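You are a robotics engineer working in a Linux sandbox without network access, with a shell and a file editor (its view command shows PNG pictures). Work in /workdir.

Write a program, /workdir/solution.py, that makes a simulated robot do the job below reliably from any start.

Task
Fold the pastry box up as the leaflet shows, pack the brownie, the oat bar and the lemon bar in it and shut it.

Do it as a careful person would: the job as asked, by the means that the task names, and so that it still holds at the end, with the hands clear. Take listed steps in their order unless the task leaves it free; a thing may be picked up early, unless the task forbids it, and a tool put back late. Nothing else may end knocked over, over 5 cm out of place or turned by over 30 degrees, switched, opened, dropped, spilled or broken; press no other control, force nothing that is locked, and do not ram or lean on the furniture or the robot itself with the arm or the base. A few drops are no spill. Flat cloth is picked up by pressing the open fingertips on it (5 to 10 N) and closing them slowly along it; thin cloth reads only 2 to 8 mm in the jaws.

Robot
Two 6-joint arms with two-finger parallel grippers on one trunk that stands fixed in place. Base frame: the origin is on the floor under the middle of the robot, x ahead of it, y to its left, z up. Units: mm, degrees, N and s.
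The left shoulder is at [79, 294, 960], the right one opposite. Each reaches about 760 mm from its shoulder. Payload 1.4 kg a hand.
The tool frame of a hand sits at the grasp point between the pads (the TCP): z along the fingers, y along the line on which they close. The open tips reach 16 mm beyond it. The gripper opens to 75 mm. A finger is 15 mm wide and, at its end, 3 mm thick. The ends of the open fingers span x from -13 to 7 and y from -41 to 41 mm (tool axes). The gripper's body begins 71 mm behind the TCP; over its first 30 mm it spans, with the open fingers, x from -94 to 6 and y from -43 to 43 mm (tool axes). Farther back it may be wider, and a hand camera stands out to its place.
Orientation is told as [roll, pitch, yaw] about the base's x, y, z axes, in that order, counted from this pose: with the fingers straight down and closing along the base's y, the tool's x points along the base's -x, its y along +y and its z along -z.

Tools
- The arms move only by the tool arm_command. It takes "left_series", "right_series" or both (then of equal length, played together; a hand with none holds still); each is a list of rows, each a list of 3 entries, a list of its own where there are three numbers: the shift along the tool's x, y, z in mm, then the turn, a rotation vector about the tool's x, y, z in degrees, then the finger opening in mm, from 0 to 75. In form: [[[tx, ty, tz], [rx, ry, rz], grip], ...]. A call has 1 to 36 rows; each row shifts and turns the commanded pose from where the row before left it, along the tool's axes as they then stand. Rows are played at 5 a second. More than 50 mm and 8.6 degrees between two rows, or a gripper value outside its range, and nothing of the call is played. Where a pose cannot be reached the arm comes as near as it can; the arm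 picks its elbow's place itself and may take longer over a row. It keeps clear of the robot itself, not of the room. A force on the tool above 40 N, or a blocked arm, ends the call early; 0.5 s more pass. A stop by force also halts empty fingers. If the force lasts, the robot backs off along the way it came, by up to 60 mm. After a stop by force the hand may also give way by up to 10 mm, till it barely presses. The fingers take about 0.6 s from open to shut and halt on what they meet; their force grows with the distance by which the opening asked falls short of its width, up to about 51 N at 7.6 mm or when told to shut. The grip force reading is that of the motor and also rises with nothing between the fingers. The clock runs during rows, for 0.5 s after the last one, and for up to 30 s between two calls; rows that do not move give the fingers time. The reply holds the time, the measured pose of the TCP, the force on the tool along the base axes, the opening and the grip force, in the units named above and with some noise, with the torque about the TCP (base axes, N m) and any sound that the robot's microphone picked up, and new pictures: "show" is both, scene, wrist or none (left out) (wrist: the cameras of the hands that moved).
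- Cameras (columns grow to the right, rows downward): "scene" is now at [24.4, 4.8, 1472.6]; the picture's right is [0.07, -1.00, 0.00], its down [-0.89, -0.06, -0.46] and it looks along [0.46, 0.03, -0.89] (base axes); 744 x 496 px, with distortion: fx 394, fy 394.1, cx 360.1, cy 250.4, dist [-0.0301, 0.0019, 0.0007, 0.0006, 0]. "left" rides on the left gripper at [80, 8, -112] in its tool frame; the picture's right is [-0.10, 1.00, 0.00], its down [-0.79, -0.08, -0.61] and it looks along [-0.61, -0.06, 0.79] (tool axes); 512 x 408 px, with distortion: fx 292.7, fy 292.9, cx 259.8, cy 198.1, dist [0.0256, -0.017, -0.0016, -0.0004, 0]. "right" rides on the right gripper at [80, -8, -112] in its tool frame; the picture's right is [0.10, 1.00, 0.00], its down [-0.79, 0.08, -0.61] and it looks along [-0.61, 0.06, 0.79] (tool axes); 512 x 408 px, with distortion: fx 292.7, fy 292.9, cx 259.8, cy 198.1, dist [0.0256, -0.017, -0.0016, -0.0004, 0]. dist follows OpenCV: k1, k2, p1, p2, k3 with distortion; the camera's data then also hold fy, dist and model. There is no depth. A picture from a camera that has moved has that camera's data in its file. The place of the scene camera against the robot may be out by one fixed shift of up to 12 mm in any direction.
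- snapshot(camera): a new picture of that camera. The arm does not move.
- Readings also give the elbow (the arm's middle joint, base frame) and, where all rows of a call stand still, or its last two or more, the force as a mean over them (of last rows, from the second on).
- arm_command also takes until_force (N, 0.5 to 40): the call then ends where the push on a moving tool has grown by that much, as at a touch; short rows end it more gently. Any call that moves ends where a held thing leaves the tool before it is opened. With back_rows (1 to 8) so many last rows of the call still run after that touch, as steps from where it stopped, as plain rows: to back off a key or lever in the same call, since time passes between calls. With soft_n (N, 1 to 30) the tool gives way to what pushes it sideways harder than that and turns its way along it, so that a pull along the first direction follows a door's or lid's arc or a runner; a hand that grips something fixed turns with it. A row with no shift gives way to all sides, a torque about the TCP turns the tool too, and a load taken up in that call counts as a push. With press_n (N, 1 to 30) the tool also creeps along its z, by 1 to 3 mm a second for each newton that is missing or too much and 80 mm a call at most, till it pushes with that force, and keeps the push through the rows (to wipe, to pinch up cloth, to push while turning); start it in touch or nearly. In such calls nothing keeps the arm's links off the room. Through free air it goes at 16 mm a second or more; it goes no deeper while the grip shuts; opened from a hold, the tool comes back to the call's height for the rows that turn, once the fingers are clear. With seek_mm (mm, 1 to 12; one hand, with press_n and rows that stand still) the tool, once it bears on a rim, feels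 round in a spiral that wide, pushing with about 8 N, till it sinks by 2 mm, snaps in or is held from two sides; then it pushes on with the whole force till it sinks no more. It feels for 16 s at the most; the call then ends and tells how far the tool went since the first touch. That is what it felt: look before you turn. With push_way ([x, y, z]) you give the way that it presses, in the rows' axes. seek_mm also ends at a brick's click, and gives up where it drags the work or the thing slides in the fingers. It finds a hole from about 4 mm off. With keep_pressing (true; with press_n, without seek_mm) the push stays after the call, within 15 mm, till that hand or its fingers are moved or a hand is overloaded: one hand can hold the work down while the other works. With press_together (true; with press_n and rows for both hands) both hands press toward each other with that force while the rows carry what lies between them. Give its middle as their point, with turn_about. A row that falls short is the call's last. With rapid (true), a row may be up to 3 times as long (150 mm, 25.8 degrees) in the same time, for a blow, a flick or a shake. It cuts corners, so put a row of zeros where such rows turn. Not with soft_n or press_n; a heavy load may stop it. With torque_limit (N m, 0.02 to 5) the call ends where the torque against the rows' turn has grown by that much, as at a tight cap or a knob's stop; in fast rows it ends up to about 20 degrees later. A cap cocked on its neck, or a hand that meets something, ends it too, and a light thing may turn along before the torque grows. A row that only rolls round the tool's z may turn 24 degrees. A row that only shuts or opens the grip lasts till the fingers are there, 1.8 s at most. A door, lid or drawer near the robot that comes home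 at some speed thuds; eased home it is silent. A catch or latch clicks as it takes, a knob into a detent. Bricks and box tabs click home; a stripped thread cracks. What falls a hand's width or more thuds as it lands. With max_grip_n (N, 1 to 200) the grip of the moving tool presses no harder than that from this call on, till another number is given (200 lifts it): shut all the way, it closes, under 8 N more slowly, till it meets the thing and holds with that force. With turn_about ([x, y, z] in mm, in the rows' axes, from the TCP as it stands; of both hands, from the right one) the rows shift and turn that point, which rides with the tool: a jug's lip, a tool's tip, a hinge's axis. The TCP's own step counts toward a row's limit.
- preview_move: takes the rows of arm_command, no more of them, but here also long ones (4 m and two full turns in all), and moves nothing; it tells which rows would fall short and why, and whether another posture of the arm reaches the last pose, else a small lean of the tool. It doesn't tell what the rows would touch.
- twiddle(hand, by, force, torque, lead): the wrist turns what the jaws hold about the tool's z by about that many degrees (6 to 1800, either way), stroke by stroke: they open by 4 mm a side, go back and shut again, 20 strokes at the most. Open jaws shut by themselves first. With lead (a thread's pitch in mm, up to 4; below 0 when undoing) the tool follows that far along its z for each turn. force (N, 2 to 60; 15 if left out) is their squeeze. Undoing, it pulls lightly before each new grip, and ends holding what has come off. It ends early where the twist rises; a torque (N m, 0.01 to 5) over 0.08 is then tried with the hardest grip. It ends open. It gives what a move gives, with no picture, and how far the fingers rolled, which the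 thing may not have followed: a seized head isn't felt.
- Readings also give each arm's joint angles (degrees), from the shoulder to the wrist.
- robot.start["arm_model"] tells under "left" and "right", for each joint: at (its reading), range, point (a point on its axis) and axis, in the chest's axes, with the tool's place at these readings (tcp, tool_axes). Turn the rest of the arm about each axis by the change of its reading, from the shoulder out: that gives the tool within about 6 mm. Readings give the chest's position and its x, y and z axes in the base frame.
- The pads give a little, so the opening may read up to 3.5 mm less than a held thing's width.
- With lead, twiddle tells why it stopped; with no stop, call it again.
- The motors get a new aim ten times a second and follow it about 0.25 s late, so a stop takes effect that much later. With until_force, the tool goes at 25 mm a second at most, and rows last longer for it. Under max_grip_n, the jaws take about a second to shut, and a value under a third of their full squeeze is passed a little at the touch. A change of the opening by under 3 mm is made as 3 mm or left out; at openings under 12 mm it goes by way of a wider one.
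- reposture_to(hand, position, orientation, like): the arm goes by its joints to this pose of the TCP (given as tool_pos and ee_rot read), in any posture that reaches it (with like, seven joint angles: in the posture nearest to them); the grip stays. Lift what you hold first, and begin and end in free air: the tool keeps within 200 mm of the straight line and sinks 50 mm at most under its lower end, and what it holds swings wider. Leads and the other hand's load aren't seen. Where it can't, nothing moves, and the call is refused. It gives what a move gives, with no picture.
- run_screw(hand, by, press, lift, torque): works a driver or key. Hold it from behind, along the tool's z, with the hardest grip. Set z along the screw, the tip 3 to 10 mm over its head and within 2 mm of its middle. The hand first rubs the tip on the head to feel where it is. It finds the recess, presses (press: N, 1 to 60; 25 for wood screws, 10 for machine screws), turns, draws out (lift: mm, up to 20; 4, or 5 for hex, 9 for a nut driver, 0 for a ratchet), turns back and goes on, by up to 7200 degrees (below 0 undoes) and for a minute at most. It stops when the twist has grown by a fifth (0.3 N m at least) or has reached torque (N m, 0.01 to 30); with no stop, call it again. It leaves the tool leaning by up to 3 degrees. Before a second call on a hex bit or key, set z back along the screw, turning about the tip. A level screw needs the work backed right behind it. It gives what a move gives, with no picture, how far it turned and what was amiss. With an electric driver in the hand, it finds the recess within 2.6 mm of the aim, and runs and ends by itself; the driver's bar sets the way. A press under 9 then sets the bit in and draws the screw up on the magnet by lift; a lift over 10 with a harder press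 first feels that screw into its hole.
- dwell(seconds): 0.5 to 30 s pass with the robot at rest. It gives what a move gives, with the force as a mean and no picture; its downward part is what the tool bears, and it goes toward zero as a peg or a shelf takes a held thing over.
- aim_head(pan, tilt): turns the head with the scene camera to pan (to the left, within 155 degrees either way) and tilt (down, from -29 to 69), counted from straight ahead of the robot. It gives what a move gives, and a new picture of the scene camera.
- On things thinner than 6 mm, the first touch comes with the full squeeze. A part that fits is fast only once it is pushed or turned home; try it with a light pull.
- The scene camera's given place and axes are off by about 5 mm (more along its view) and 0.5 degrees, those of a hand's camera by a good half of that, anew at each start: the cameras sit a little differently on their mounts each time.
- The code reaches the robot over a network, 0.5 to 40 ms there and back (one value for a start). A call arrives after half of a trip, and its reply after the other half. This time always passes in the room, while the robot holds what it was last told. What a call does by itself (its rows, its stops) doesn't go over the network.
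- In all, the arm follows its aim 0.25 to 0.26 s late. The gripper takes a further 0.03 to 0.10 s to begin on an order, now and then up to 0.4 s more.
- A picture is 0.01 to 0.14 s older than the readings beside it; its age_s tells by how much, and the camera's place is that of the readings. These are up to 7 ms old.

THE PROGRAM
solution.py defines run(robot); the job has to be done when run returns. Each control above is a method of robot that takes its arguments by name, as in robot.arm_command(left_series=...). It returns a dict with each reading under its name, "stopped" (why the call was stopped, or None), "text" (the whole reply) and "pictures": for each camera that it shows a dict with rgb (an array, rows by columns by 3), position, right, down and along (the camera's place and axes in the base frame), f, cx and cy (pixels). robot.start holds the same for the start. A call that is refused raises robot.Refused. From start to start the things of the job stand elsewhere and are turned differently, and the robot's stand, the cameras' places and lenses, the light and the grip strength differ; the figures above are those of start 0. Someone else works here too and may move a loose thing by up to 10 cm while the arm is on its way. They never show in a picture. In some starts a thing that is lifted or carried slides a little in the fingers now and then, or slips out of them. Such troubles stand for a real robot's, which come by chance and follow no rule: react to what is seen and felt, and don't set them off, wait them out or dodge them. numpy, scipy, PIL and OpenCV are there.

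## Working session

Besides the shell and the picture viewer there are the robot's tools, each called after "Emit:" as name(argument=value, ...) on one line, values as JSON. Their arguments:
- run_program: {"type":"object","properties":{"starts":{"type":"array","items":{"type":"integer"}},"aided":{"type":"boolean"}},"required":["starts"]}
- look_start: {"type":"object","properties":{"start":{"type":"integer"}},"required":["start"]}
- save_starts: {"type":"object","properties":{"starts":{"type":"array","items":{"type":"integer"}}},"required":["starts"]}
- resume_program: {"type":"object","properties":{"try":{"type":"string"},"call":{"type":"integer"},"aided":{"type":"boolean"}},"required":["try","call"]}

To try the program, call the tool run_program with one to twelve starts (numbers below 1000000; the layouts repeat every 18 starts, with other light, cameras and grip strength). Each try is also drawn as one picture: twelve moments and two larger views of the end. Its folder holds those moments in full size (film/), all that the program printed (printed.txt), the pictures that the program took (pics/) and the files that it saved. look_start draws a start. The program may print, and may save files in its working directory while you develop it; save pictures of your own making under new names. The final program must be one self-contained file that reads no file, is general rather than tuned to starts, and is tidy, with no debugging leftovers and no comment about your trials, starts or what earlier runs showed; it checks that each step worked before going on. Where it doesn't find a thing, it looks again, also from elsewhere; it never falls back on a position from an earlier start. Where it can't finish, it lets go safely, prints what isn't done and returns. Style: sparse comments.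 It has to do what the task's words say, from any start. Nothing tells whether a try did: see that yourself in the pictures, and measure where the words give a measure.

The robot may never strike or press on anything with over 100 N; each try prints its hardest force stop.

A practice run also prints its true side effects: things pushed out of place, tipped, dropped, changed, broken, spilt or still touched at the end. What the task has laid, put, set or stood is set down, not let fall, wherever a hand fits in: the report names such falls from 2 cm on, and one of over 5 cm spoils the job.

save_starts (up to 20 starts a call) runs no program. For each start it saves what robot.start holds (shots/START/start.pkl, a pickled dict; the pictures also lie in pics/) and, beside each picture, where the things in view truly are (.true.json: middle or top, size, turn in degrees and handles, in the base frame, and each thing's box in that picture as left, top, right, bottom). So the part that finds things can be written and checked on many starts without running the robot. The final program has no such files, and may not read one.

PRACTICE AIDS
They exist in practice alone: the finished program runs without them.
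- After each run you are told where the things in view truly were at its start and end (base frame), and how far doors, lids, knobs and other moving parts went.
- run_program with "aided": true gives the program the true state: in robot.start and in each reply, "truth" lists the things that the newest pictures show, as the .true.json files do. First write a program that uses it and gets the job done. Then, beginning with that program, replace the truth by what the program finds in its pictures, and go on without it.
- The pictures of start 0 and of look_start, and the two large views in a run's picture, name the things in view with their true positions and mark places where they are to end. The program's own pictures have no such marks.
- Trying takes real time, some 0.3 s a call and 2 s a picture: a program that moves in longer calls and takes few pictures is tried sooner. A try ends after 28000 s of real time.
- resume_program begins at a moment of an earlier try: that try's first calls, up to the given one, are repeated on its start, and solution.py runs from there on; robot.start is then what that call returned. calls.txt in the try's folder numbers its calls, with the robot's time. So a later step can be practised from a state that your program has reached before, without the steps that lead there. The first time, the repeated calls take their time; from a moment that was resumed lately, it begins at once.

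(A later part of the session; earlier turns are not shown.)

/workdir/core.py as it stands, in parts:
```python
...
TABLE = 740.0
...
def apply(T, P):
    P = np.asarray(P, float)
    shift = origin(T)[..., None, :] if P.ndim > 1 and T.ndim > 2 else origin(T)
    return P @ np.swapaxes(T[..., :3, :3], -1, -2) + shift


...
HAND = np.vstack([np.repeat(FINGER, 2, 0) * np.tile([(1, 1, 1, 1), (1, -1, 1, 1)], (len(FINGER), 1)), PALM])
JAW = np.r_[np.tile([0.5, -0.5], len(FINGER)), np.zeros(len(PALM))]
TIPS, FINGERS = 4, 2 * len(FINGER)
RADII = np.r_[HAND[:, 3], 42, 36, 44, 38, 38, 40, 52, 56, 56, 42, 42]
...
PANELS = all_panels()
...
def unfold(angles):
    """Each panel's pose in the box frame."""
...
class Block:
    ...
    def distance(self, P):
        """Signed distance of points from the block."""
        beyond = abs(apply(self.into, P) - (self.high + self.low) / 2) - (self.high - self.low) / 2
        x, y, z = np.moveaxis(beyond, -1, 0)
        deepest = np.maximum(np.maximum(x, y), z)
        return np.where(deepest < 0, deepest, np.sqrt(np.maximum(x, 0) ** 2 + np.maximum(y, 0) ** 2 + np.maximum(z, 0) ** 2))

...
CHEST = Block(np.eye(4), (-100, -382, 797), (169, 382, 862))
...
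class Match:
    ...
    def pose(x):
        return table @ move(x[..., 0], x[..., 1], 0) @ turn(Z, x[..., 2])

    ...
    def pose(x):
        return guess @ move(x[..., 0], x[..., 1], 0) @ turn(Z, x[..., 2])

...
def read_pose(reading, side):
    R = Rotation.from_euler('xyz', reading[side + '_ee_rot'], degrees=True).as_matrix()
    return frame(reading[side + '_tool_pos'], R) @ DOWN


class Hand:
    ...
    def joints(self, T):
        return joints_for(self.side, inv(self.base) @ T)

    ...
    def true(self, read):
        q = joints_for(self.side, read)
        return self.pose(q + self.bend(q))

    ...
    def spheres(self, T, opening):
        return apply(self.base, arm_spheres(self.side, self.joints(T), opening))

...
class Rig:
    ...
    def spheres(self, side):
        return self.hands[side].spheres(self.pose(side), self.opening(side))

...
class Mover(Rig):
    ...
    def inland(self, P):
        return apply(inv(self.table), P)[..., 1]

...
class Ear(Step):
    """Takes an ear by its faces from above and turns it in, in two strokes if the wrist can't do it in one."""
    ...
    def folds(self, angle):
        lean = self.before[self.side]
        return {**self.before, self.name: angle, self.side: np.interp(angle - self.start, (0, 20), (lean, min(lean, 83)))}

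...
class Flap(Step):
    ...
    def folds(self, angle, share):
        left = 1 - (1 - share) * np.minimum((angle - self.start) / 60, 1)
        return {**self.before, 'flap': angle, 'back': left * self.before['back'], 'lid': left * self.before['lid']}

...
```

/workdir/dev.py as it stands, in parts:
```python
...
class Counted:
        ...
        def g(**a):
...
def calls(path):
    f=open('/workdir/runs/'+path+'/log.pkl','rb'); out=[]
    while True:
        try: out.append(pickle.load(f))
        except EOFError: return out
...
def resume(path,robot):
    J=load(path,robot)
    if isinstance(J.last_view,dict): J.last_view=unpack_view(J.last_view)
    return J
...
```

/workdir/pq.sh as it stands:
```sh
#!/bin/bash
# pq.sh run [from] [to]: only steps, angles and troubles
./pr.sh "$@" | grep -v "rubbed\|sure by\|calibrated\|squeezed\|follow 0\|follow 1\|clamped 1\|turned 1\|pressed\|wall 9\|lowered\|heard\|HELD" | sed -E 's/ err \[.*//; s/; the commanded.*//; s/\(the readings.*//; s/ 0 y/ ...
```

```bash
cd /workdir && cat src/a_math.py | head -180; cat src/d_view.py; ls runs | tail -12; cat pr.sh
```

```text
"""Folds the pastry box as its leaflet shows, packs the three cakes and shuts the lid."""
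import contextlib
import copy
import functools
import itertools
import math
import re

import cv2
import numpy as np
from scipy.optimize import least_squares
from scipy.spatial.transform import Rotation

X, Y, Z = np.eye(3)
TABLE = 740.0
CARD = 3.0
SIDE = {'left': 1, 'right': -1}
OTHER = {'left': 'right', 'right': 'left'}


class Failed(Exception):
    pass


# ---------------------------------------------------------------- poses
# Poses are 4 x 4 matrices. Most functions also take arrays of arguments and give arrays of poses.

def vec(*v):
    return np.stack(np.broadcast_arrays(*v), -1).astype(float)


def norm(v):
    return np.linalg.norm(v, axis=-1)


def unit(v):
    return v / norm(v)[..., None]


def sind(a):
    return np.sin(np.radians(a))


def cosd(a):
    return np.cos(np.radians(a))


def atand(y, x):
    return np.degrees(np.arctan2(y, x))


def wrap(a, period=360):
    return (a + period / 2) % period - period / 2


def frame(p=(0, 0, 0), R=np.eye(3)):
    T = np.zeros(np.broadcast_shapes(np.shape(p)[:-1], R.shape[:-2]) + (4, 4))
    T[..., :3, :3], T[..., :3, 3], T[..., 3, 3] = R, p, 1
    return T


def move(x, y, z):
    return frame(vec(x, y, z))


def turn(axis, deg):
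    k = np.cross(np.eye(3), axis)
    deg = np.asarray(deg, float)[..., None, None]
    return frame(R=np.eye(3) + sind(deg) * k + (1 - cosd(deg)) * (k @ k))


def up(height):
    return move(0, 0, height)


def on_table(x, y, yaw, height=0):
    return move(x, y, TABLE + height) @ turn(Z, yaw)


def origin(T):
    return T[..., :3, 3]


def yaw_of(T):
    return atand(T[..., 1, 0], T[..., 0, 0])


def inv(T):
    R = np.swapaxes(T[..., :3, :3], -1, -2)
    return frame(-(R @ T[..., :3, 3:])[..., 0], R)


def apply(T, P):
    P = np.asarray(P, float)
    shift = origin(T)[..., None, :] if P.ndim > 1 and T.ndim > 2 else origin(T)
    return P @ np.swapaxes(T[..., :3, :3], -1, -2) + shift


def rotvec(T):
    return Rotation.from_matrix(T[..., :3, :3]).as_rotvec(degrees=True)


def nudge(x):
    return frame(x[..., :3], Rotation.from_rotvec(x[..., 3:6], degrees=True).as_matrix())


def twist(T):
    return np.concatenate([origin(T), rotvec(T)], -1)


def blend(A, B, t):
    return A @ nudge(np.asarray(t, float)[..., None] * twist(inv(A) @ B))


def apart(A, B):
    """Distance and angle between two poses."""
    d = twist(inv(A) @ B)
    return norm(d[..., :3]), norm(d[..., 3:])


def steps_between(A, B, step, angle):
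    distance, turned = apart(A, B)
    return max(1, math.ceil(max(distance / step, turned / angle) - 1e-9))


def line(A, B, step=20, angle=6):
    n = steps_between(A, B, step, angle)
    return blend(A, B, np.arange(1, n + 1) / n)


def join(*parts):
    """Strings poses and paths together; a path runs along the last axis before the matrices."""
    parts = [T[None] if T.ndim == 2 else T for T in parts]
    batch = np.broadcast_shapes(*(T.shape[:-3] for T in parts))
    return np.concatenate([np.broadcast_to(T, batch + T.shape[-3:]) for T in parts], -3)


def through(keys, rows):
    """Goes from each key (a row of numbers) to the next in so many rows; gives one array a column."""
    keys = np.array(keys, float)
    legs = zip(keys, keys[1:], np.broadcast_to(rows, len(keys) - 1))
    return np.vstack([keys[:1]] + [np.linspace(a, b, n + 1)[1:] for a, b, n in legs]).T


def combinations(*choices):
    return np.array(list(itertools.product(*choices)), float)


def lattice(x, y, z=0):
    return combinations(x, y, [z])


def search(score, centre, spread, count=200, rounds=8, enough=np.inf):
    """Cross-entropy search for the numbers with the highest score; score takes many rows of them at once."""
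    rng = np.random.default_rng(0)
    pool = centre + np.asarray(spread) * rng.normal(size=(2 * count, len(spread)))
    pool[0] = centre
    scores = score(pool)
    for _ in range(rounds):
        best = np.argsort(-scores)[:count // 8]
        pool, scores = pool[best], scores[best]
        if scores[0] >= enough:
            break
        a, b, c = (pool[rng.integers(len(pool), size=count)] for _ in range(3))
        new = a + 0.55 * (b - c) + 0.25 * pool.std(0) * rng.normal(size=a.shape)
        pool, scores = np.vstack([pool, new]), np.r_[scores, score(new)]
    return pool[scores.argmax()], scores.max()


def solve(errors, spread, soft, start=None, rounds=4):
    """Robust Gauss-Newton fit; spread is how far each unknown is expected to lie from zero."""
    spread = np.asarray(spread, float)
    x = np.zeros(len(spread)) if start is None else np.array(start, float)
    for _ in range(rounds):
        e = errors(x)
        J = np.array([(errors(x + d) - e) / 1e-3 for d in np.eye(len(x)) * 1e-3]).T
        w = 1 / (1 + (e / soft) ** 2) ** 2 / (4 * soft) ** 2
        x = x - np.linalg.solve(J.T @ (J * w[:, None]) + np.diag(spread ** -2), J.T @ (w * e) + x / spread ** 2)
    return x
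# ---------------------------------------------------------------- pictures

class View:
    """A picture with its lens. T is the camera's pose, good to slop pixels; arms may hide things."""

    def __init__(self, picture):
        self.rgb = np.asarray(picture['rgb'])
        axes = np.array([picture['right'], picture['down'], picture['along']], float).T
        self.T = self.told = frame(picture['position'], Rotation.from_matrix(axes).as_matrix())
        self.K = np.array([[picture['f'], 0, picture['cx']],
                           [0, picture.get('fy', picture['f']), picture['cy']], [0, 0, 1]], float)
        self.D = np.array(picture.get('dist', np.zeros(5)), float)
        self.colour = cv2.GaussianBlur(self.rgb.astype(np.float32), (0, 0), 0.8) + 1
        self.red = np.ascontiguousarray(self.colour[..., 0])
        self.warm = self.red - self.colour[..., 2]
        self.tint = np.log(self.red / self.colour[..., 2])
        self.arms, self.read, self.slop = [], None, 1

    def pixels(self, P, T=None):
        Q = apply(inv(self.T if T is None else T), P)
        depth = np.maximum(Q[..., 2], 1e-3)
        x, y = np.clip(Q[..., 0] / depth, -1.6, 1.6), np.clip(Q[..., 1] / depth, -1.6, 1.6)
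        r = x * x + y * y
        k1, k2, p1, p2, k3 = self.D
        f = 1 + r * (k1 + r * (k2 + r * k3))
        u = x * f + 2 * p1 * x * y + p2 * (r + 2 * x * x)
        v = y * f + p1 * (r + 2 * y * y) + 2 * p2 * x * y
        return vec(self.K[0, 0] * u + self.K[0, 2], self.K[1, 1] * v + self.K[1, 2])

    def rays(self, uv, T=None):
        flat = cv2.undistortPoints(np.asarray(uv, float).reshape(-1, 1, 2), self.K, self.D).reshape(-1, 2)
        return unit(np.c_[flat, np.ones(len(flat))] @ (self.T if T is None else T)[:3, :3].T)

    def inside(self, uv, border=5):
        return ((uv > border) & (uv < np.array(self.rgb.shape[1::-1]) - 1 - border)).all(-1)

    def sees(self, P):
        """Which points lie in the picture and are not hidden by the robot."""
        eye = origin(self.T)
        hidden = CHEST.hides(eye, P, 10)
        for centres in self.arms:
            hidden = hidden | hidden_by(centres, eye, P)
        return self.inside(self.pixels(P)) & ~hidden


def hidden_by(centres, eye, P):
    radii = 1.05 * RADII + 4
    outside = norm(centres - eye) > radii + 15
    c, radii = centres[outside] - eye, radii[outside]
    along = unit(P - eye) @ c.T
    return ((norm(c) ** 2 - along ** 2 < radii ** 2) & (along > 0) & (along < norm(P - eye)[..., None] + radii)).any(-1)


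def sample(image, uv):
    flat = np.asarray(uv, np.float32).reshape(-1, 2)
    padded = np.resize(flat, (len(flat) // 1000 + 1, 1000, 2))
    values = cv2.remap(image, padded, None, cv2.INTER_LINEAR, borderMode=cv2.BORDER_REPLICATE)
    return values.reshape((-1,) + image.shape[2:])[:len(flat)].reshape(np.shape(uv)[:-1] + image.shape[2:])


class Plan:
    """The room at one height as the views show it from above; colours are logarithms."""
    CELL = 4.0

    def __init__(self, views, height=0):
        x, y = np.meshgrid(np.arange(-400, 1300, self.CELL), np.arange(-1000, 1300, self.CELL))
        self.points = vec(x, y, TABLE + height)
        self.seen, colour = np.zeros(x.shape, bool), np.ones(x.shape + (3,), np.float32)
        for view in views:
            new = ~self.seen & view.inside(view.pixels(self.points))
            new[new] = view.sees(self.points[new])
            colour[new] = sample(view.colour, view.pixels(self.points[new]))
            self.seen |= new
        self.shade = shade_of(colour)

    def read(self, image, P):
        return sample(image.astype(np.float32), (P[..., :2] - self.points[0, 0, :2]) / self.CELL)


def shade_of(colour):
    """Brightness, red against blue and red against green."""
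    red, green, blue = np.moveaxis(np.log(colour), -1, 0)
    return vec(red, red - blue, red - green)
088_start4
088_start9
089_start0
089_start3
089_start5
089_start9
090_start16
090_start18
090_start21
090_start23
090_start25
090_start27
#!/bin/bash
# pr.sh run [from] [to]: compact log
awk -v a=${2:-0} -v b=${3:-99999} '{ if (match($0,/\[[0-9]+\]/)) n=substr($0,RSTART+1,RLENGTH-2)+0; if (n>=a && n<=b) print }' runs/$1*/full.txt | grep -v "cake \|clamped 2\.\|turned 2\.\|left the tool\|wall 8\.[6-8]" | sed -E 's/observe \([^)]*\)/obs/; s/ +/ /g' | cut -c1-170
```

```bash
cd /workdir && ./pq.sh 090_start18 | head -90; ./pq.sh 090_start23 | head -70
```

```text
[54] Pinch far side left [ 0. -1. 58.] 25.0
[66] pinched 31.0 False 47.4
[72] obs 338/345 far side 10>10 (9)
[72] Pinch far side left [ 0. -1. 58.] 25.0
[91] pinched 58.0 True 49.9
[99] obs 337/348 far side 36>36 (38)
[99] Fold far side left [ 0. -1. 0.] 25.0
[117] obs 291/314 far side 85>86 (88)
[117] Pinch near side left [-30. 1. 48.] 12.8
[135] pinched 48.0 True 50.7
[143] obs 329/336 near side 23>24 (24)
[143] Pinch near side left [-30. 1. 48.] 11.4
[145] sure 1.4 0.1 13 27
[158] pinched 39.0 False 46.1
[164] obs 287/340 near side 30>36 (35)
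[164] place 5 15 14.3 5 (345.1 184.3 y83.8)
[164] carry lemon bar right (619.9 97.6 y61.0) (584.0 -157.1 y42.5) [-15.7 -1.6 5. ] 50.0
[166] close lemon bar (612.6 96.9 y62.1) [-7.3 -0.7 0. ] 0.7 1.0 true [603. 98.] 63.0
[168] gripped 39.5 4.4
[173] slide 61 (345.1 184.3 y83.8) 11.5
[202] slide 28 (345.1 184.3 y83.8) 11.5
[222] slide 7 (345.1 184.3 y83.8) 13.8
[285] Fold near side left [ 0. 1. -12.] 13.2
[308] obs 388/407 near side 85>87 (88)
[308] Pinch inner left [-10. -1. 58.] 11.7
[327] pinched 58.0 True 49.3
[335] obs 330/338 inner 30>30 (28)
[335] Pinch inner left [-10. -1. 58.] 11.4
[352] pinched 48.0 True 41.8
[358] obs 278/296 inner 42>42 (46)
[358] Ear far front ear left [ -1. -12. 110. 14.] 9.4
[378] obs 319/327 far front ear 62>62 (63)
[378] Ear far front ear left [ 1. 0. 152. 0.] 11.4
[397] obs 272/312 far front ear 89>89 (90)
[397] Ear near front ear right [ 1. -24. 152. 0.] 11.8
[417] obs 362/411 near front ear 89>89 (89)
[417] Ear far back ear left [ -1. 24. 147. 0.] 1.4
[422] follow 2.5 0.2 135 132
[428] turned 4.0
[436] obs 258/331 far back ear 86>86 (80)
[436] place 2 10 16.5 1 (385.3 143.0 y23.8)
[436] carry oat bar right (505.3 -116.6 y-99.6) (513.2 -221.9 y-137.5) [11. -0. 4.5] 0.0
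[438] close oat bar (508.1 -117.1 y-103.3) [ 2.8 -0.5 0. ] 0.8 1.0 true [ 499. -116.] -102.0
[440] gripped 45.0 5.4
[445] slide 58 (385.3 143.0 y23.8) 3.8
[454] sure 2.1 0.4 166 161
[471] slide 13 (385.3 143.0 y23.8) 15.0
[487] slide 6 (385.3 143.0 y23.8) 15.0
[500] Ear near back ear left [ 1. 0. 70. 0.] 3.5
[520] obs 375/437 near back ear 37>37 (37)
[520] Ear near back ear left [ -1. 0. 147. 0.] 1.9
[540] obs 437/503 near back ear 86>86 (86)
[540] Lift front wall right [ 20. 1. -14.] 14.3
[563] obs 348/411 front 41>44 (44)
[563] place 3 8 25.0 17 (361.4 46.0 y0.1)
[563] slide 31 (361.4 46.0 y0.1) 15.0
[582] slide 11 (361.4 46.0 y0.1) 15.0
[598] Lock inner wall right [45. 1. 22.] 25.0
 [607] stopped row 4 (right hand): the force on the tool passed its limit at 42 N 
[608] TROUBLE stopped in row 4 (right hand): the force on the tool passed its limit at 42 N 
[617] obs 293/426 front 51>68 (67) top 31>30 (5) inner 70>72 (50) far front ear 89>89 (90) near front ear 89>89 (89)
 off: {'top': '30/5', 'inner': '72/50'}
[617] Lock inner wall right [60. 1. 22.] 25.0
[621] follow 2.3 0.3 305 295
 off: {'far back ear': '90/80'}
[642] Seat front wall left [ 0. -90. 0.] 25.0
[647] seated 8.2 25.5
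 off: {'far back ear': '90/80'}
[652] Raise back wall left [ 0. -1. -36.] 25.0
[671] obs 462/555 back 34>9 (0) lid 7>11 (22)
 off: {'back': '9/0', 'lid': '11/22', 'far back ear': '90/80'}
[671] Raise back wall left [ 0. -1. -36.] 25.0
[690] obs 416/552 back 34>11 (0) lid 7>11 (24)
 off: {'back': '11/0', 'lid': '11/24', 'far back ear': '90/80'}
[690] Raise back wall left [ 0. -1. -36.] 25.0
[709] obs 415/551 back 34>12 (0) lid 7>11 (24)
 off: {'back': '12/0', 'lid': '11/24', 'far back ear': '90/80'}
[709] Seat front wall right [ 0. 90. 0.] 25.0
[713] seated 4.6 23.0
 off: {'back': '12/0', 'lid': '11/24', 'far back ear': '90/80'}
[718] Raise back wall left [ 0. -1. -36.] 25.0
[737] obs 393/548 back 34>12 (0) lid 7>11 (25)
 off: {'back': '12/0', 'lid': '11/25', 'far back ear': '90/79'}
[737] Raise back wall left [ 0. -1. -36.] 25.0
[756] obs 392/551 back 34>13 (0) lid 7>10 (25)
 off: {'back': '13/0', 'lid': '10/25', 'far back ear': '90/79'}
[756] Raise back wall left [ 0. -1. -36.] 25.0
[776] obs 391/549 back 34>13 (0) lid 7>10 (26)
 off: {'back': '13/0', 'lid': '10/26', 'far back ear': '90/79'}
[776] Seat front wall right [ 0. 90. 0.] 25.0
[54] Pinch far side left [-30. -1. 58.] 23.7
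[66] pinched 31.0 False 46.2
[72] obs 322/350 far side 10>9 (8)
[72] Pinch far side left [-60. -1. 58.] 24.8
[91] pinched 58.0 True 50.3
[99] obs 303/346 far side 35>35 (37)
[99] Fold far side left [ 0. -1. 0.] 25.0
[117] obs 274/337 far side 85>87 (89)
[117] Pinch near side left [ 0. 1. 58.] 6.5
[136] pinched 43.0 False 46.2
[142] obs 291/343 near side 18>18 (16)
[142] Pinch near side left [ 0. 1. 58.] 5.0
[162] pinched 58.0 True 48.1
[170] obs 270/345 near side 41>42 (43)
[170] place 5 15 12.1 2 (350.8 156.1 y84.2)
[170] carry oat bar right (445.5 -76.4 y9.0) (538.8 -240.5 y74.3) [-11. 0. 4.5] 0.0
[172] close oat bar (450.7 -75.0 y9.2) [5.3 1.5 0. ] 0.8 1.0 true [440. -74.] -170.0
[174] gripped 44.8 5.9
[179] carry lemon bar right (638.5 72.4 y-98.5) (624.7 -156.7 y-135.7) [19.4 1.2 9. ] 55.0
[181] close lemon bar (637.0 77.9 y-97.1) [-1.4 5.5 0. ] 0.6 1.0 true [626. 72.] 83.0
[181] carry lemon bar right (637.0 77.9 y-97.1) (641.8 -139.9 y-135.7) [13. 2.3 9. ] 55.0
[183] close lemon bar (637.2 79.1 y-96.1) [0.1 1.2 0. ] 0.6 1.0 true [626. 72.] 83.0
[185] gripped 41.8 1.7
[188] gripped 37.7 5.9
[193] slide 43 (350.8 156.1 y84.2) 12.5
[218] Fold near side left [-60. 1. 0.] 13.3
[230] clamped 6.7
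[239] obs 359/387 near side 85>86 (88)
[239] Pinch inner left [10. 1. 58.] 1.4
[245] pinched 7.0 False 45.5
[249] obs 285/320 inner 0>-1 (0)
[249] place 4 14 15.5 23 (363.2 218.0 y37.1)
[249] slide 43 (363.2 218.0 y37.1) 12.5
[272] slide 8 (363.2 218.0 y37.1) 13.8
 off: {'near side': '86/76'}
[288] Pinch inner left [-10. -1. 58.] 12.7
[308] pinched 51.0 False 44.0
[314] obs 382/411 inner 22>23 (22)
 off: {'near side': '86/76'}
[314] Pinch inner left [-10. -1. 58.] 13.8
 [332] stopped row 7 (left hand): the force on the tool passed its limit at 41 N 
[333] TROUBLE stopped in row 7 (left hand): the force on the tool passed its limit at 41 N 
[339] obs 355/369 inner 23>43 (42)
 off: {'near side': '86/76'}
[339] Ear far front ear left [ -1. -12. 70. 0.] 17.1
[358] obs 311/372 far front ear 37>37 (36)
 off: {'near side': '86/76'}
[358] Ear far front ear left [ 1. 0. 152. 0.] 15.7
[380] obs 370/406 far front ear 89>89 (89)
 off: {'near side': '86/76'}
[380] Ear near front ear right [ 1. -12. 152. 14.] 19.7
[388] clamped 0.0
[388] TROUBLE missed the near front ear
[397] obs 305/352 near front ear -14>-17 (-14) near side 86>74 (73)
[397] Ear near front ear right [ 1. 0. 152. 0.] 18.9
[417] obs 464/511 near front ear 89>89 (88)
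[417] Ear far back ear left [ -1. 0. 152. 0.] 18.8
[435] obs 346/415 far back ear 89>89 (90)
[435] place 1 10 25.0 65 (464.7 162.2 y53.5)
[435] slide 25 (464.7 162.2 y53.5) 12.5
[453] slide 7 (464.7 162.2 y53.5) 12.5
 off: {'near front ear': '89/72'}
[498] Ear near back ear right [ -1. -24. 152. 0.] 22.7
[518] obs 477/591 near back ear 89>89 (90)
 off: {'near front ear': '89/72'}
[518] place 3 9 25.0 15 (336.8 77.8 y21.9)
[518] slide 28 (380.0 109.6 y33.0) 12.5
[539] slide 22 (336.8 77.8 y21.9) 15.0
 off: {'near front ear': '89/74'}
[560] Lift front wall right [0. 1. 0.] 25.0
```

```bash
cd /workdir && cat > t1.py <<'E'
from core import *
np.set_printoptions(precision=1,suppress=True,linewidth=200)
ang={'far side':87,'near side':87,'far back ear':-14}
for name in ('far back ear',):
  e=Ear(ang,name)
  for flip in (1,-1):
    for skew in (-24,-12,0,12,24):
      out=[]
      for a in (-14,60,110,150):
        T=e.pose(flip,skew,a); S=apply(T,HAND[:,:3]+(3*JAW)[:,None]*Y)[:FINGERS]
        b=Block(unfold(e.folds(a))['far side'],PANELS['far side'].low,PANELS['far side'].high)
        d=b.distance(S)-RADII[:FINGERS]; out.append((round(d.min(),1),d.argmin()//2))
      print(name,flip,skew,out)
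E
python3 t1.py; grep -h -A12 "\] Ear" runs/08[4-9]*/full.txt runs/090*/full.txt | grep "\] Ear\|turned\|ear -\?[0-9]*>" | sed -E 's/observe \([^)]*\)//; s/err.*//' | paste - - - | awk '{$1="";print}' | cut -c1-130 | grep -v "turned 2\.[0-4]" | head -30; ./pq.sh 090_start16 | tail -42
```

```text
far back ear 1 -24 [(np.float64(29.6), np.int64(2)), (np.float64(28.7), np.int64(2)), (np.float64(24.9), np.int64(2)), (np.float64(9.2), np.int64(2))]
far back ear 1 -12 [(np.float64(35.4), np.int64(2)), (np.float64(34.6), np.int64(2)), (np.float64(30.4), np.int64(2)), (np.float64(12.2), np.int64(1))]
far back ear 1 0 [(np.float64(40.6), np.int64(0)), (np.float64(39.7), np.int64(0)), (np.float64(35.6), np.int64(2)), (np.float64(13.7), np.int64(1))]
far back ear 1 12 [(np.float64(41.5), np.int64(0)), (np.float64(40.6), np.int64(0)), (np.float64(36.7), np.int64(0)), (np.float64(15.1), np.int64(1))]
far back ear 1 24 [(np.float64(42.3), np.int64(0)), (np.float64(41.4), np.int64(0)), (np.float64(37.5), np.int64(0)), (np.float64(15.6), np.int64(0))]
far back ear -1 -24 [(np.float64(31.8), np.int64(3)), (np.float64(31.1), np.int64(3)), (np.float64(27.5), np.int64(3)), (np.float64(11.3), np.int64(1))]
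far back ear -1 -12 [(np.float64(24.8), np.int64(3)), (np.float64(24.1), np.int64(3)), (np.float64(20.8), np.int64(3)), (np.float64(9.7), np.int64(3))]
far back ear -1 0 [(np.float64(16.2), np.int64(6)), (np.float64(15.5), np.int64(6)), (np.float64(14.1), np.int64(3)), (np.float64(4.9), np.int64(3))]
far back ear -1 12 [(np.float64(6.2), np.int64(6)), (np.float64(5.3), np.int64(6)), (np.float64(6.8), np.int64(6)), (np.float64(-0.7), np.int64(3))]
far back ear -1 24 [(np.float64(-4.2), np.int64(6)), (np.float64(-4.5), np.int64(6)), (np.float64(2.4), np.int64(6)), (np.float64(-6.0), np.int64(3))]
 Ear far back ear left [ -1. 24. 147. 0.] 12.7 [449] turned 4.0 [457] 286/363 far back ear 86>86 (80)
 362/411 near front ear 89>89 (89) [417] Ear far back ear left [ -1. 24. 147. 0.] 1.4 [428] turned 4.0
 258/331 far back ear 86>86 (80) [500] Ear near back ear left [ 1. 0. 70. 0.] 3.5 [510] turned 1.9
 turned 1.9 [395] 346/353 far front ear 50>50 (50) [395] Ear far front ear left [ 1. 0. 152. 0.] 12.5
 turned 1.9 [358] 311/372 far front ear 37>37 (36) [358] Ear far front ear left [ 1. 0. 152. 0.] 15.7
 turned 1.9 [380] 370/406 far front ear 89>89 (89) [380] Ear near front ear right [ 1. -12. 152. 14.] 19.7
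 464/511 near front ear 89>89 (88) [417] Ear far back ear left [ -1. 0. 152. 0.] 18.8 [427] turned 1.9
[1356] seated 13.2 41.3
 off: {'back': '13/-0', 'lid': '10/26', 'far back ear': '90/79'}
[1361] Raise back wall left [ 0. -1. 0.] 4.0
[1379] obs 551/654 back 34>13 (-0) lid 7>10 (26)
 off: {'back': '13/-0', 'lid': '10/26', 'far back ear': '90/79'}
[1379] place 3 7 20.4 9 (502.6 92.5 y38.8)
[1379] drag right 3 3 (502.6 92.5 y38.8)
 off: {'back': '13/-0', 'lid': '10/26', 'far back ear': '90/79'}
[1387] Raise back wall left [ 0. -1. 0.] 23.1
[1404] obs 515/648 back 34>17 (-0) lid 7>6 (26)
 off: {'back': '17/-0', 'lid': '6/26', 'far back ear': '90/79'}
[1404] Seat front wall right [-30. 90. -12.] 25.0
[1409] seated 12.3 41.3
 off: {'back': '17/-0', 'lid': '6/26', 'far back ear': '90/79'}
[1414] Raise back wall left [ 0. -1. 0.] 18.7
[1431] obs 564/649 back 34>13 (-0) lid 7>11 (26)
 off: {'back': '13/-0', 'lid': '11/26', 'far back ear': '90/79'}
[1431] Raise back wall left [ 0. -1. 0.] 4.1
[1448] obs 567/651 back 34>13 (-0) lid 7>11 (26)
 off: {'back': '13/-0', 'lid': '11/26', 'far back ear': '90/79'}
[1448] place 3 7 20.4 9 (502.6 92.5 y38.8)
[1448] drag right 5 5 (502.6 92.5 y38.8)
 off: {'back': '13/-0', 'lid': '11/26', 'far back ear': '90/79'}
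[1456] Seat front wall right [-30. 90. -12.] 25.0
[1461] seated 12.7 40.9
 off: {'back': '13/-0', 'lid': '11/26', 'far back ear': '90/79'}
[1466] Raise back wall left [ 0. -1. 0.] 25.0
[1483] obs 556/650 back 34>13 (-0) lid 7>10 (26)
 off: {'back': '13/-0', 'lid': '10/26', 'far back ear': '90/79'}
[1483] Raise back wall left [ 0. -1. 0.] 25.0
[1500] obs 552/646 back 34>13 (-0) lid 7>10 (26)
 off: {'back': '13/-0', 'lid': '10/26', 'far back ear': '90/79'}
[1500] Raise back wall left [ 0. -1. 0.] 18.6
[1517] obs 573/656 back 34>12 (-0) lid 7>11 (25)
 off: {'back': '12/-0', 'lid': '11/25', 'far back ear': '90/79'}
[1517] Seat front wall right [-30. 90. -12.] 25.0
[1522] seated 12.7 41.3
 off: {'back': '12/-0', 'lid': '11/25', 'far back ear': '90/79'}
[1527] Raise back wall left [ 0. -1. 0.] 15.3
[1544] obs 548/648 back 34>13 (-0) lid 7>10 (26)
GAVE UP it takes too many attempts
final {'front': 90, 'top': 87, 'inner': 92, 'back': 0, 'lid': 26, 'flap': 1, 'near side': 89, 'near front ear': 90, 'near bac
```

```bash
cd /workdir && for r in runs/08[4-9]* runs/090*; do [ -f $r/full.txt ] && grep -h "\] carry\|gripped\|lowered" $r/full.txt | sed -E 's/\] carry ([a-z]+).* ([0-9.]+)$/ \1 p\2/; s/\[[0-9]+\]? //' | tr '\n' ' ' | sed -E 's/ (brownie|oat|lemon)/\n\1/g' | grep gripped; done | sort | cut -c1-140; cat sl.py | head -20; python3 sl.py '090*' | head -40
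```

```text
brownie p0.0 gripped 48.0 3.3 lowered 48.2
brownie p33.0 gripped 46.7 4.7
brownie p33.0 gripped 46.7 4.8 
brownie p33.0 gripped 47.0 4.0
brownie p33.0 gripped 48.4 4.6 lowered 48.4
brownie p33.0 gripped 49.4 2.7 gripped 49.4 2.3 gripped 45.4 7.0
brownie p33.0 gripped 51.0 2.5 lowered 51.0
brownie p33.0 gripped 51.3 1.9 gripped 47.3 5.7 lowered 47.3 
brownie p33.0 gripped 51.7 2.3 gripped 48.6 4.8 lowered 48.6 
brownie p41.0 gripped 51.1 2.3 gripped 47.2 7.1 lowered 47.2 
lemon p12.0 gripped 39.0 3.7 lowered 39.0 
lemon p50.0 gripped 39.4 4.1 lowered 39.4 
lemon p50.0 gripped 39.4 4.3 lowered 39.4
lemon p50.0 gripped 39.5 4.4 lowered 39.5
lemon p50.0 gripped 42.1 1.7
lemon p55.0 gripped 38.3 6.8 lowered 38.3 
lemon p55.0 gripped 39.2 2.8 lowered 39.2
lemon p55.0 gripped 41.8 1.7 gripped 37.7 5.9 lowered 37.7 
oat p0.0 gripped 44.8 5.9 lowered 44.8
oat p0.0 gripped 44.9 5.8 lowered 44.9
oat p0.0 gripped 45.0 5.4 lowered 45.0 
oat p12.0 gripped 44.8 5.7 lowered 44.8
oat p24.0 gripped 44.9 6.2 lowered 44.9 
oat p33.0 gripped 44.9 6.0 lowered 44.9
oat p33.0 gripped 45.0 5.5 lowered 45.0 
oat p41.0 gripped 44.9 6.0 lowered 44.9
oat p44.0 gripped 44.9 6.1 lowered 44.9
oat p44.0 gripped 45.2 2.6 gripped 45.2 3.6 lowered 44.9 
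oat p50.0 gripped 45.1 2.3 gripped 45.1 2.3 gripped 45.0 5.0 lowered 44.9 
# sl.py runs: how far each finger slipped on the card in each slide
from dev import *
import glob,re
class R: start={'truth':[]}; Refused=Exception
for run in [r for g in sys.argv[1:] for r in sorted(glob.glob('runs/'+g))]:
    log=open(run+'/full.txt').read().split('\n'); cks=sorted(int(f[-8:-4]) for f in glob.glob(run+'/ck*.pkl')); obs=sorted(int(f[-8:-4]) for f in glob.glob(run+'/obs*.pkl')); C={c[0]:c for c in calls(run[5:])}
    a=None
    for l in log:
        m=re.match(r'\[(\d+)\] (slide|rubbed)',l)
        if m and m[2]=='slide': a=int(m[1]); count=l.split()[2]
        elif m:
            b=int(m[1]); J=resume(run[5:]+'/ck%04d'%max([c for c in cks if c<=a] or cks[:1]),R()); n0=max(n for n in range(a,b) if C[n][1]=='snapshot')
            if not [o for o in obs if o>b] or not [o for o in obs if o<=a]: continue
            o0=pickle.load(open(run+'/obs_%04d.pkl'%max(o for o in obs if o<=a),'rb')); o1=pickle.load(open(run+'/obs_%04d.pkl'%min(o for o in obs if o>b),'rb'))
            sh=frame(origin(o0['box'])-origin(o0['tbox'])); B0,B1=sh@o0['tbox'],sh@o1['tbox']; s='%s %d n%s'%(run[5:].replace('start',''),a,count)
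            for side in SIDE:
                h=J.hands[side]; last=max(n for n in range(a,n0) if C[n][1]=='arm_command'); T0,T1=h.true(read_pose(C[last][3],side)),h.true(read_pose(C[b][3],side))
                p0,p1=apply(inv(B0)@T0,TOE),apply(inv(B1)@T1,TOE); w=apply(T1,TOE)-apply(T0,TOE); wt=apply(T0[:3,:3].T@w,0) if 0 else T0[:3,:3].T@unit(w)
                F=np.array([C[n][3][side+'_ft_force'] for n in range(n0+1,b+1) if C[n][1]=='arm_command'])
                s+=' | at %4.0f %4.0f went %3.0f slip %3.0f p%2.0f dir %4.0f Fz %2.0f..%2.0f Fh %.0f'%(*p0[:2],norm(w),norm((p1-p0)[:2]),np.degrees(np.arccos(-T0[2,2])),wrap(atand(w[1],w[0])-atand(-T0[1,0],-T0[0,0])),F[:,2].min(),np.median(F[:,2]),np.median(norm(F[:,:2])))
090_16 209 n58 | at   -0  125 went 129 slip  21 p 0 dir -121 Fz 10..13 Fh 6 | at  -62 -127 went 183 slip  94 p29 dir   25 Fz  1.. 8 Fh 8
090_16 235 n34 | at   -1  125 went  20 slip   6 p 0 dir  -87 Fz  3..11 Fh 6 | at  -61 -189 went 123 slip  26 p42 dir   25 Fz  6.. 8 Fh 4
090_16 457 n39 | at   -1  126 went  81 slip  17 p 0 dir   42 Fz  4.. 9 Fh 3 | at  -63 -123 went 150 slip  35 p30 dir -152 Fz  8.. 9 Fh 6
090_16 478 n30 | at   60  250 went 136 slip  63 p 0 dir  -67 Fz  7.. 9 Fh 6 | at  -63  -60 went  70 slip  16 p 0 dir  177 Fz 14..15 Fh 7
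090_16 495 n12 | at  -62  190 went  46 slip  29 p 0 dir   90 Fz  4.. 9 Fh 3 | at   -2 -125 went  32 slip   9 p 0 dir -118 Fz 13..13 Fh 8
090_16 512 n7 | at  -63  191 went  35 slip  20 p 0 dir   88 Fz  6.. 9 Fh 5 | at   -1 -125 went   7 slip   4 p 0 dir  -89 Fz 12..14 Fh 5
090_18 173 n61 | at   60   60 went  83 slip  10 p 0 dir -141 Fz 12..16 Fh 7 | at  -62 -189 went 218 slip  83 p42 dir   10 Fz  4.. 8 Fh 5
090_18 202 n28 | at  -60 -189 went  85 slip  20 p30 dir   85 Fz  8..10 Fh 6 | at   57   61 went  12 slip  14 p42 dir  114 Fz  4.. 6 Fh 6
090_18 222 n7 | at   61 -190 went  21 slip   9 p15 dir  169 Fz 10..10 Fh 8 | at  -61   61 went   8 slip   5 p15 dir -146 Fz 11..11 Fh 5
090_18 445 n58 | at    4  125 went 110 slip  16 p 0 dir  104 Fz  6..12 Fh 5 | at  -61 -124 went 139 slip  34 p30 dir -175 Fz  6.. 9 Fh 6
090_18 471 n13 | at    2  192 went  38 slip  22 p 0 dir  -46 Fz  4.. 6 Fh 3 | at  -60 -126 went  38 slip   8 p 0 dir -144 Fz 13..15 Fh 7
090_18 487 n6 | at    3  193 went  22 slip  16 p 0 dir    0 Fz  5.. 5 Fh 7 | at  -61 -125 went   5 slip   4 p 0 dir  -98 Fz 14..14 Fh 5
090_18 563 n31 | at    2  253 went 119 slip  50 p 0 dir -107 Fz  5.. 6 Fh 5 | at  -61  -61 went  96 slip  17 p 0 dir -174 Fz 12..14 Fh 6
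090_18 582 n11 | at  -55  253 went  47 slip  28 p 0 dir  -58 Fz  5.. 6 Fh 5 | at  -61  -62 went  13 slip   6 p 0 dir -177 Fz 11..13 Fh 6
090_21 184 n65 | at   -1  124 went  97 slip  35 p 0 dir -107 Fz  7..12 Fh 6 | at  -64 -191 went 191 slip  35 p29 dir   16 Fz  7..10 Fh 5
090_21 220 n16 | at   -2  125 went  30 slip   8 p 0 dir  -67 Fz  8..12 Fh 6 | at  -58 -190 went  34 slip  12 p30 dir   30 Fz  7.. 8 Fh 5
090_21 474 n48 | at   60  126 went  88 slip  31 p 0 dir  -67 Fz  2.. 7 Fh 5 | at  -61  -60 went 132 slip  43 p15 dir  151 Fz  8..12 Fh 6
090_21 497 n17 | at   61  190 went  49 slip  29 p 0 dir   -8 Fz  5.. 7 Fh 4 | at   -1 -126 went  58 slip  10 p 0 dir -161 Fz 12..12 Fh 8
090_23 193 n43 | at   60  125 went 108 slip   7 p 0 dir  -75 Fz  8..13 Fh 7 | at  -64 -187 went  85 slip  21 p29 dir  -15 Fz  7..11 Fh 5
090_23 249 n43 | at   -1  125 went 147 slip  17 p 0 dir  155 Fz  8..13 Fh 6 | at  -62 -124 went  75 slip  12 p29 dir  125 Fz  6.. 8 Fh 5
090_23 272 n8 | at   60  188 went  46 slip  36 p15 dir  -44 Fz -1.. 3 Fh 4 | at  -62 -124 went  14 slip   6 p15 dir  133 Fz 12..13 Fh 6
090_23 435 n25 | at   57  250 went 103 slip  25 p 0 dir  -47 Fz  9..11 Fh 6 | at  -63  -61 went 126 slip  27 p29 dir  -80 Fz  9..10 Fh 6
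090_23 453 n7 | at   58  251 went  23 slip   6 p 0 dir  -68 Fz 10..10 Fh 6 | at  -62  -60 went  29 slip   8 p29 dir  -70 Fz 12..13 Fh 6
090_23 518 n28 | at   57  251 went  16 slip   2 p 0 dir -140 Fz 11..12 Fh 2 | at  -61  -59 went 125 slip  29 p30 dir  164 Fz  7..12 Fh 8
090_23 539 n22 | at   -4  192 went  16 slip   6 p 0 dir  -92 Fz 10..13 Fh 2 | at  -60 -125 went 117 slip  27 p 0 dir -146 Fz 14..19 Fh 10
090_25 255 n67 | at   58   60 went 289 slip  60 p42 dir  165 Fz  5.. 6 Fh 5 | at  -61 -189 went 201 slip  36 p 0 dir   59 Fz  7.. 9 Fh 4
090_25 280 n15 | at   58  126 went  69 slip   8 p 0 dir -123 Fz 11..16 Fh 8 | at  -57 -192 went  40 slip   8 p 0 dir   54 Fz  7.. 7 Fh 4
090_25 469 n45 | at  125  250 went 259 slip  25 p 0 dir  -52 Fz  6.. 8 Fh 5 | at  -60 -125 went 192 slip  21 p 0 dir -115 Fz  7.. 9 Fh 5
090_27 145 n27 | at   -0  125 went 131 slip  24 p 0 dir   69 Fz  7.. 8 Fh 5 | at  -61 -190 went  99 slip  17 p 0 dir  -80 Fz  7.. 8 Fh 4
090_27 371 n16 | at    2  190 went  21 slip   1 p 0 dir -128 Fz  8.. 9 Fh 1 | at    3 -127 went  84 slip  26 p 0 dir -179 Fz 12..13 Fh 8
```

```bash
cd /workdir && ls runs/090_start27 | grep -v "^ck\|^obs\|^close"; cat runs/090_start27/printed.txt | tail -5; grep -il "leant" runs/*/* 2>/dev/null | head; ./pq.sh 090_start27 540 700
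```

```text
calls.txt
film
film.png
full.txt
log.pkl
pics
printed.txt
solution.py
runs/065_start15/printed.txt
runs/067_start15/printed.txt
runs/069_start15/printed.txt
runs/088_start4/full.txt
runs/088_start4/log.pkl
runs/090_start27/full.txt
runs/090_start27/log.pkl
[554] obs 550/689 far wing 85>84 (82) back 37>36 (37)
[554] Flap flap left [-30. -1. -12. 0.] 1.8
 [564] the left forearm leant on something, up to 7 N 
 [565] the left forearm leant on something, up to 7 N 
 [566] the left forearm leant on something, up to 7 N 
[575] obs 549/608 back 5>-1 (0) flap 88>87 (86)
[575] Raise back wall left [ 0. -1. -12.] 25.0
[592] obs 488/650 back 34>41 (39) lid 7>6 (9)
[592] Seat front wall right [ 0. 90. 0.] 17.8
[597] seated 4.3 20.5
[602] carry oat bar left (592.0 121.2 y-42.6) (393.3 -142.2 3 y10.3) [0.5 0. 4.5] 33.0
[605] close oat bar (589.9 119.0 y-41.2) [-2.1 -2.2 0. ] 0.8 1.0 true [585. 124.] -42.0
[607] gripped 44.9 6.0
[615] carry brownie right (557.3 -270.9 y-42.6) (378.7 -53.4 3 y100.4) [0.5 0. 4.5] 33.0
[617] close brownie (557.9 -272.2 y-41.7) [ 0.6 -1.3 0. ] 0.8 1.0 true [ 557. -265.] -42.0
[619] gripped 51.3 1.9
[622] gripped 47.3 5.7
[630] turn lemon bar left (686.9 81.7 y59.3) (702.5 79.5 y-75.7) -31.4
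[632] close lemon bar (686.0 78.1 y56.1) [-0.9 -3.6 0. ] 0.5 1.0 true [681. 84.] 59.0
[634] turn lemon bar left (701.4 75.0 y-78.9) (710.9 79.7 y-48.9) -21.7
[636] close lemon bar (714.9 71.9 y-90.0) [13.6 -3.1 0. ] 0.4 1.0 true [709. 74.] 90.0
[636] TROUBLE the lemon bar has been moved
[640] turn lemon bar left (714.1 70.6 y-91.7) (724.4 73.1 y-61.7) -42.6
[642] close lemon bar (719.3 67.3 y-96.0) [ 5.3 -3.3 0. ] 0.4 1.0 true [709. 74.] 90.0
[642] TROUBLE the lemon bar has been moved
[646] turn lemon bar left (713.9 71.9 y-91.7) (724.2 74.4 y-61.7) -40.8
[648] close lemon bar (716.2 68.2 y-96.0) [ 2.3 -3.7 0. ] 0.4 1.0 true [709. 74.] 90.0
[650] TROUBLE cannot reach the lemon bar
[652] TROUBLE cannot reach the lemon bar
GAVE UP enough
final {'front': 90, 'top': 89, 'inner': 90, 'back': 39, 'lid': 9, 'flap': 86, 'near side': 89, 'near front ear': 90, 'near ba
```

```bash
cd /workdir && grep -h "leant" runs/06*/printed.txt runs/088_start4/full.txt | head; cat > t1.py <<'E'
from dev import *
class R: start={'truth':[]}; Refused=Exception
for run,ck,ns in (('090_start27','ck0554',(562,563,564,565,566,567,568)),('088_start4',None,None)):
    C={c[0]:c for c in calls(run)}
    if ck is None:
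        ns=[n for n in C if any('leant' in str(v) for v in C[n][3].values())]; print(ns)
        import glob; cks=sorted(int(f[-8:-4]) for f in glob.glob('runs/'+run+'/ck*.pkl')); ck='ck%04d'%max(c for c in cks if c<=ns[0]); ns=range(ns[0]-2,ns[-1]+2)
    J=resume(run+'/'+ck,R())
    for n in ns:
        r=C[n][3]; side='left'; h=J.hands[side]; T=h.true(read_pose(r,side)); S=h.spheres(T,r[side+'_opening']); k=len(HAND)
        gaps={'tab':S[:,2]-RADII-TABLE}
        for i,b in enumerate(J.blocks): gaps['b%d'%i]=b.distance(S)-RADII
        gaps['chest']=CHEST.distance(S)-RADII
        print(n,C[n][1],[k2 for k2,v in r.items() if 'leant' in str(v)],h.joints(T),{a:(int(g[FINGERS:].argmin()+FINGERS-k),round(g[FINGERS:].min())) for a,g in gaps.items()},'inland',J.inland(S[k:k+4]),np.round(r[side+'_ft_force']))
E
python3 t1.py
```

```text
  [469] the left forearm leant on something, up to 6 N 
  [507] the left forearm leant on something, up to 8 N 
  [508] the left forearm leant on something, up to 8 N 
  [510] the left forearm leant on something, up to 8 N 
  [542] the left forearm leant on something, up to 12 N 
  [168] the left forearm leant on something, up to 11 N 
562 arm_command [] [ -1.1  -3.  132.9  25.5  49.4  23.5] {'tab': (-14, 207), 'b0': (-11, 527), 'b1': (10, 268), 'b2': (-10, 138), 'b3': (-10, 180), 'chest': (-2, 120)} inland [358.6 321.  299.3 275.7] [-1.  1. -0.]
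563 arm_command [] [ 35.6  51.7  96.4  59.7 129.9  50.7] {'tab': (-15, 44), 'b0': (0, 355), 'b1': (10, 376), 'b2': (-10, 185), 'b3': (-10, 173), 'chest': (-2, 56)} inland [192.2 185.6 189.4 186.3] [-2.  2.  4.]
564 arm_command [] [ 38.8  68.1  78.   81.4 136.2  62.9] {'tab': (0, 12), 'b0': (2, 326), 'b1': (10, 395), 'b2': (-10, 200), 'b3': (-11, 175), 'chest': (-2, 60)} inland [169.6 166.6 170.  168.1] [-1.  5.  5.]
565 dwell [] [ 38.8  68.2  77.9  81.5 136.2  62.9] {'tab': (0, 12), 'b0': (2, 325), 'b1': (10, 395), 'b2': (-10, 200), 'b3': (-11, 175), 'chest': (-2, 60)} inland [169.3 166.4 169.7 167.9] [-1.  2.  3.]
566 arm_command [] [ 11.8  18.6 135.8  12.5  90.6  22.5] {'tab': (-14, 94), 'b0': (0, 487), 'b1': (10, 310), 'b2': (-10, 117), 'b3': (-10, 126), 'chest': (-2, 38)} inland [313.3 283.4 274.3 264.3] [4. 0. 4.]
567 arm_command [] [ 11.8  18.7 135.7  12.7  90.5  22.5] {'tab': (-14, 94), 'b0': (0, 487), 'b1': (10, 310), 'b2': (-10, 118), 'b3': (-10, 125), 'chest': (-2, 37)} inland [313.4 283.5 274.6 264.6] [0. 0. 0.]
568 arm_command [] [ 11.8   8.4 134.6  24.4  90.5  22.5] {'tab': (-14, 141), 'b0': (0, 496), 'b1': (10, 291), 'b2': (-10, 126), 'b3': (-10, 156), 'chest': (-2, 53)} inland [307.1 277.2 268.6 254.8] [ 0.  1. -2.]
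[]Traceback (most recent call last):
  File "/workdir/t1.py", line 7, in <module>
    import glob; cks=sorted(int(f[-8:-4]) for f in glob.glob('runs/'+run+'/ck*.pkl')); ck='ck%04d'%max(c for c in cks if c<=ns[0]); ns=range(ns[0]-2,ns[-1]+2)
                                                                                                   ~~~^^^^^^^^^^^^^^^^^^^^^^^^^^^^
  File "/workdir/t1.py", line 7, in <genexpr>
    import glob; cks=sorted(int(f[-8:-4]) for f in glob.glob('runs/'+run+'/ck*.pkl')); ck='ck%04d'%max(c for c in cks if c<=ns[0]); ns=range(ns[0]-2,ns[-1]+2)
                                                                                                                            ~~^^^
IndexError: list index out of range
```

```bash
cd /workdir && ./pr.sh 088_start4 150 175; cat > t1.py <<'E'
from dev import *
class R: start={'truth':[]}; Refused=Exception
for run,ns in (('088_start4',range(160,172)),):
    C={c[0]:c for c in calls(run)}
    import glob; cks=sorted(int(f[-8:-4]) for f in glob.glob('runs/'+run+'/ck*.pkl')); ck='ck%04d'%max(c for c in cks if c<=ns[0])
    J=resume(run+'/'+ck,R())
    for n in ns:
        r=C[n][3]; side='left'; h=J.hands[side]; T=h.true(read_pose(r,side)); S=h.spheres(T,r[side+'_opening']); k=len(HAND)
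        gaps={'tab':S[:,2]-RADII-TABLE}
        for i,b in enumerate(J.blocks): gaps['b%d'%i]=b.distance(S)-RADII
        gaps['chest']=CHEST.distance(S)-RADII
        print(n,C[n][1][:5],h.joints(T),{a:(int(g[k:].argmin()),round(g[k:].min())) for a,g in gaps.items()},S[k].round())
E
python3 t1.py; grep -B6 -A2 "leant" runs/065*/printed.txt runs/069*/printed.txt | cut -c1-200 | head -30
```

```text
 [168] the left forearm leant on something, up to 11 N 
[168] pinched 58.0 True 49.3
 [175] HELD left 6.2 0.5 q [ 9.2 -11.1 110.3 57.4 89.5 -2.9] dq [ 0.7 1.4 -1.1 -0.1 0.3 0.3] tip [337.2 255.7 986.1] chest 36 204.0 F [-0.4, 0.0, -1.4]
160 arm_c [ 35.   39.1 109.1  42.9  67.5 -25.3] {'tab': (0, 126), 'b0': (0, 387), 'b1': (10, 342), 'b2': (0, 303), 'b3': (0, 275), 'chest': (1, 146)} [390.  65. 908.]
161 arm_c [ 33.1  41.  107.   45.7  64.3 -28. ] {'tab': (0, 119), 'b0': (0, 386), 'b1': (10, 344), 'b2': (0, 288), 'b3': (0, 260), 'chest': (10, 153)} [401.  74. 901.]
162 arm_c [ 31.3  43.2 104.6  48.9  61.2 -30.9] {'tab': (0, 111), 'b0': (0, 385), 'b1': (10, 347), 'b2': (0, 275), 'b3': (0, 245), 'chest': (10, 150)} [411.  83. 893.]
163 arm_c [ 29.8  45.9 101.4  52.9  58.5 -34.1] {'tab': (0, 102), 'b0': (0, 383), 'b1': (10, 351), 'b2': (0, 262), 'b3': (0, 229), 'chest': (10, 145)} [421.  90. 884.]
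164 arm_c [ 28.4  48.6  98.4  56.7  55.9 -37.2] {'tab': (0, 92), 'b0': (0, 382), 'b1': (10, 354), 'b2': (0, 251), 'b3': (0, 215), 'chest': (10, 141)} [429.  98. 874.]
165 arm_c [ 26.7  51.8  94.8  61.3  53.1 -40.9] {'tab': (0, 81), 'b0': (0, 382), 'b1': (10, 357), 'b2': (0, 238), 'b3': (0, 197), 'chest': (10, 136)} [439. 107. 863.]
166 arm_c [ 25.6  54.8  91.5  65.5  51.  -44.2] {'tab': (0, 70), 'b0': (0, 382), 'b1': (10, 360), 'b2': (0, 229), 'b3': (0, 184), 'chest': (10, 131)} [445. 113. 852.]
167 arm_c [ 24.4  58.8  86.9  71.2  48.9 -48.4] {'tab': (0, 56), 'b0': (0, 382), 'b1': (10, 364), 'b2': (0, 219), 'b3': (0, 168), 'chest': (10, 123)} [452. 121. 838.]
168 arm_c [ 23.5  61.3  84.1  75.1  47.5 -51.2] {'tab': (0, 46), 'b0': (2, 380), 'b1': (10, 366), 'b2': (0, 212), 'b3': (0, 158), 'chest': (10, 118)} [456. 127. 828.]
169 dwell [ 23.4  61.4  84.   75.2  47.4 -51.3] {'tab': (0, 46), 'b0': (2, 380), 'b1': (10, 366), 'b2': (0, 212), 'b3': (0, 158), 'chest': (10, 118)} [456. 127. 828.]
170 arm_c [ 34.1  39.7 108.6  44.   65.2 -26.4] {'tab': (0, 123), 'b0': (0, 387), 'b1': (10, 343), 'b2': (0, 296), 'b3': (0, 268), 'chest': (1, 149)} [394.  70. 905.]
171 arm_c [ 34.1  39.2 108.3  45.1  65.3 -26. ] {'tab': (0, 127), 'b0': (0, 387), 'b1': (10, 342), 'b2': (0, 297), 'b3': (0, 271), 'chest': (1, 150)} [394.  70. 909.]
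runs/065_start15/printed.txt- [ 0.   0.   1.   0. ]
runs/065_start15/printed.txt- [ 0.   0.   0.   1. ]]
runs/065_start15/printed.txt-CHECKPOINT raised call 464
runs/065_start15/printed.txt-[468] grip: (406 -23 741 y19 t0) Ls=89 Rs=89 LBe=84 RBe=83 FW=90 WT=90 IW=91 BW=19 lid=9 Lw=1
runs/065_start15/printed.txt-     [('l', 0.0, array([ 0.4, -1. , -0.5]), array([ 73.5, 119.5, 134.6])), ('r', 8.7, array([-2.8, -1. ,  1.2]), array([-1. , -2.2,  1.3]))]
runs/065_start15/printed.txt-  [469] stopped stopped in row 7 (left hand): the force on the tool passed its limit at 56 N (the readings are from after the stop); the commanded pose is now the measured
runs/065_start15/printed.txt:  [469] the left forearm leant on something, up to 6 N 
runs/065_start15/printed.txt-  [469] stops so far 1, the hardest at 56 N
runs/065_start15/printed.txt-Traceback (most recent call last):
--
runs/069_start15/printed.txt-  [542] stopped stopped in row 11 (left hand): the arm was blocked; the commanded pose is now the measured one
runs/069_start15/printed.txt:  [542] the left forearm leant on something, up to 12 N 
runs/069_start15/printed.txt-  [542] stops so far 1
runs/069_start15/printed.txt-Traceback (most recent call last):
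```

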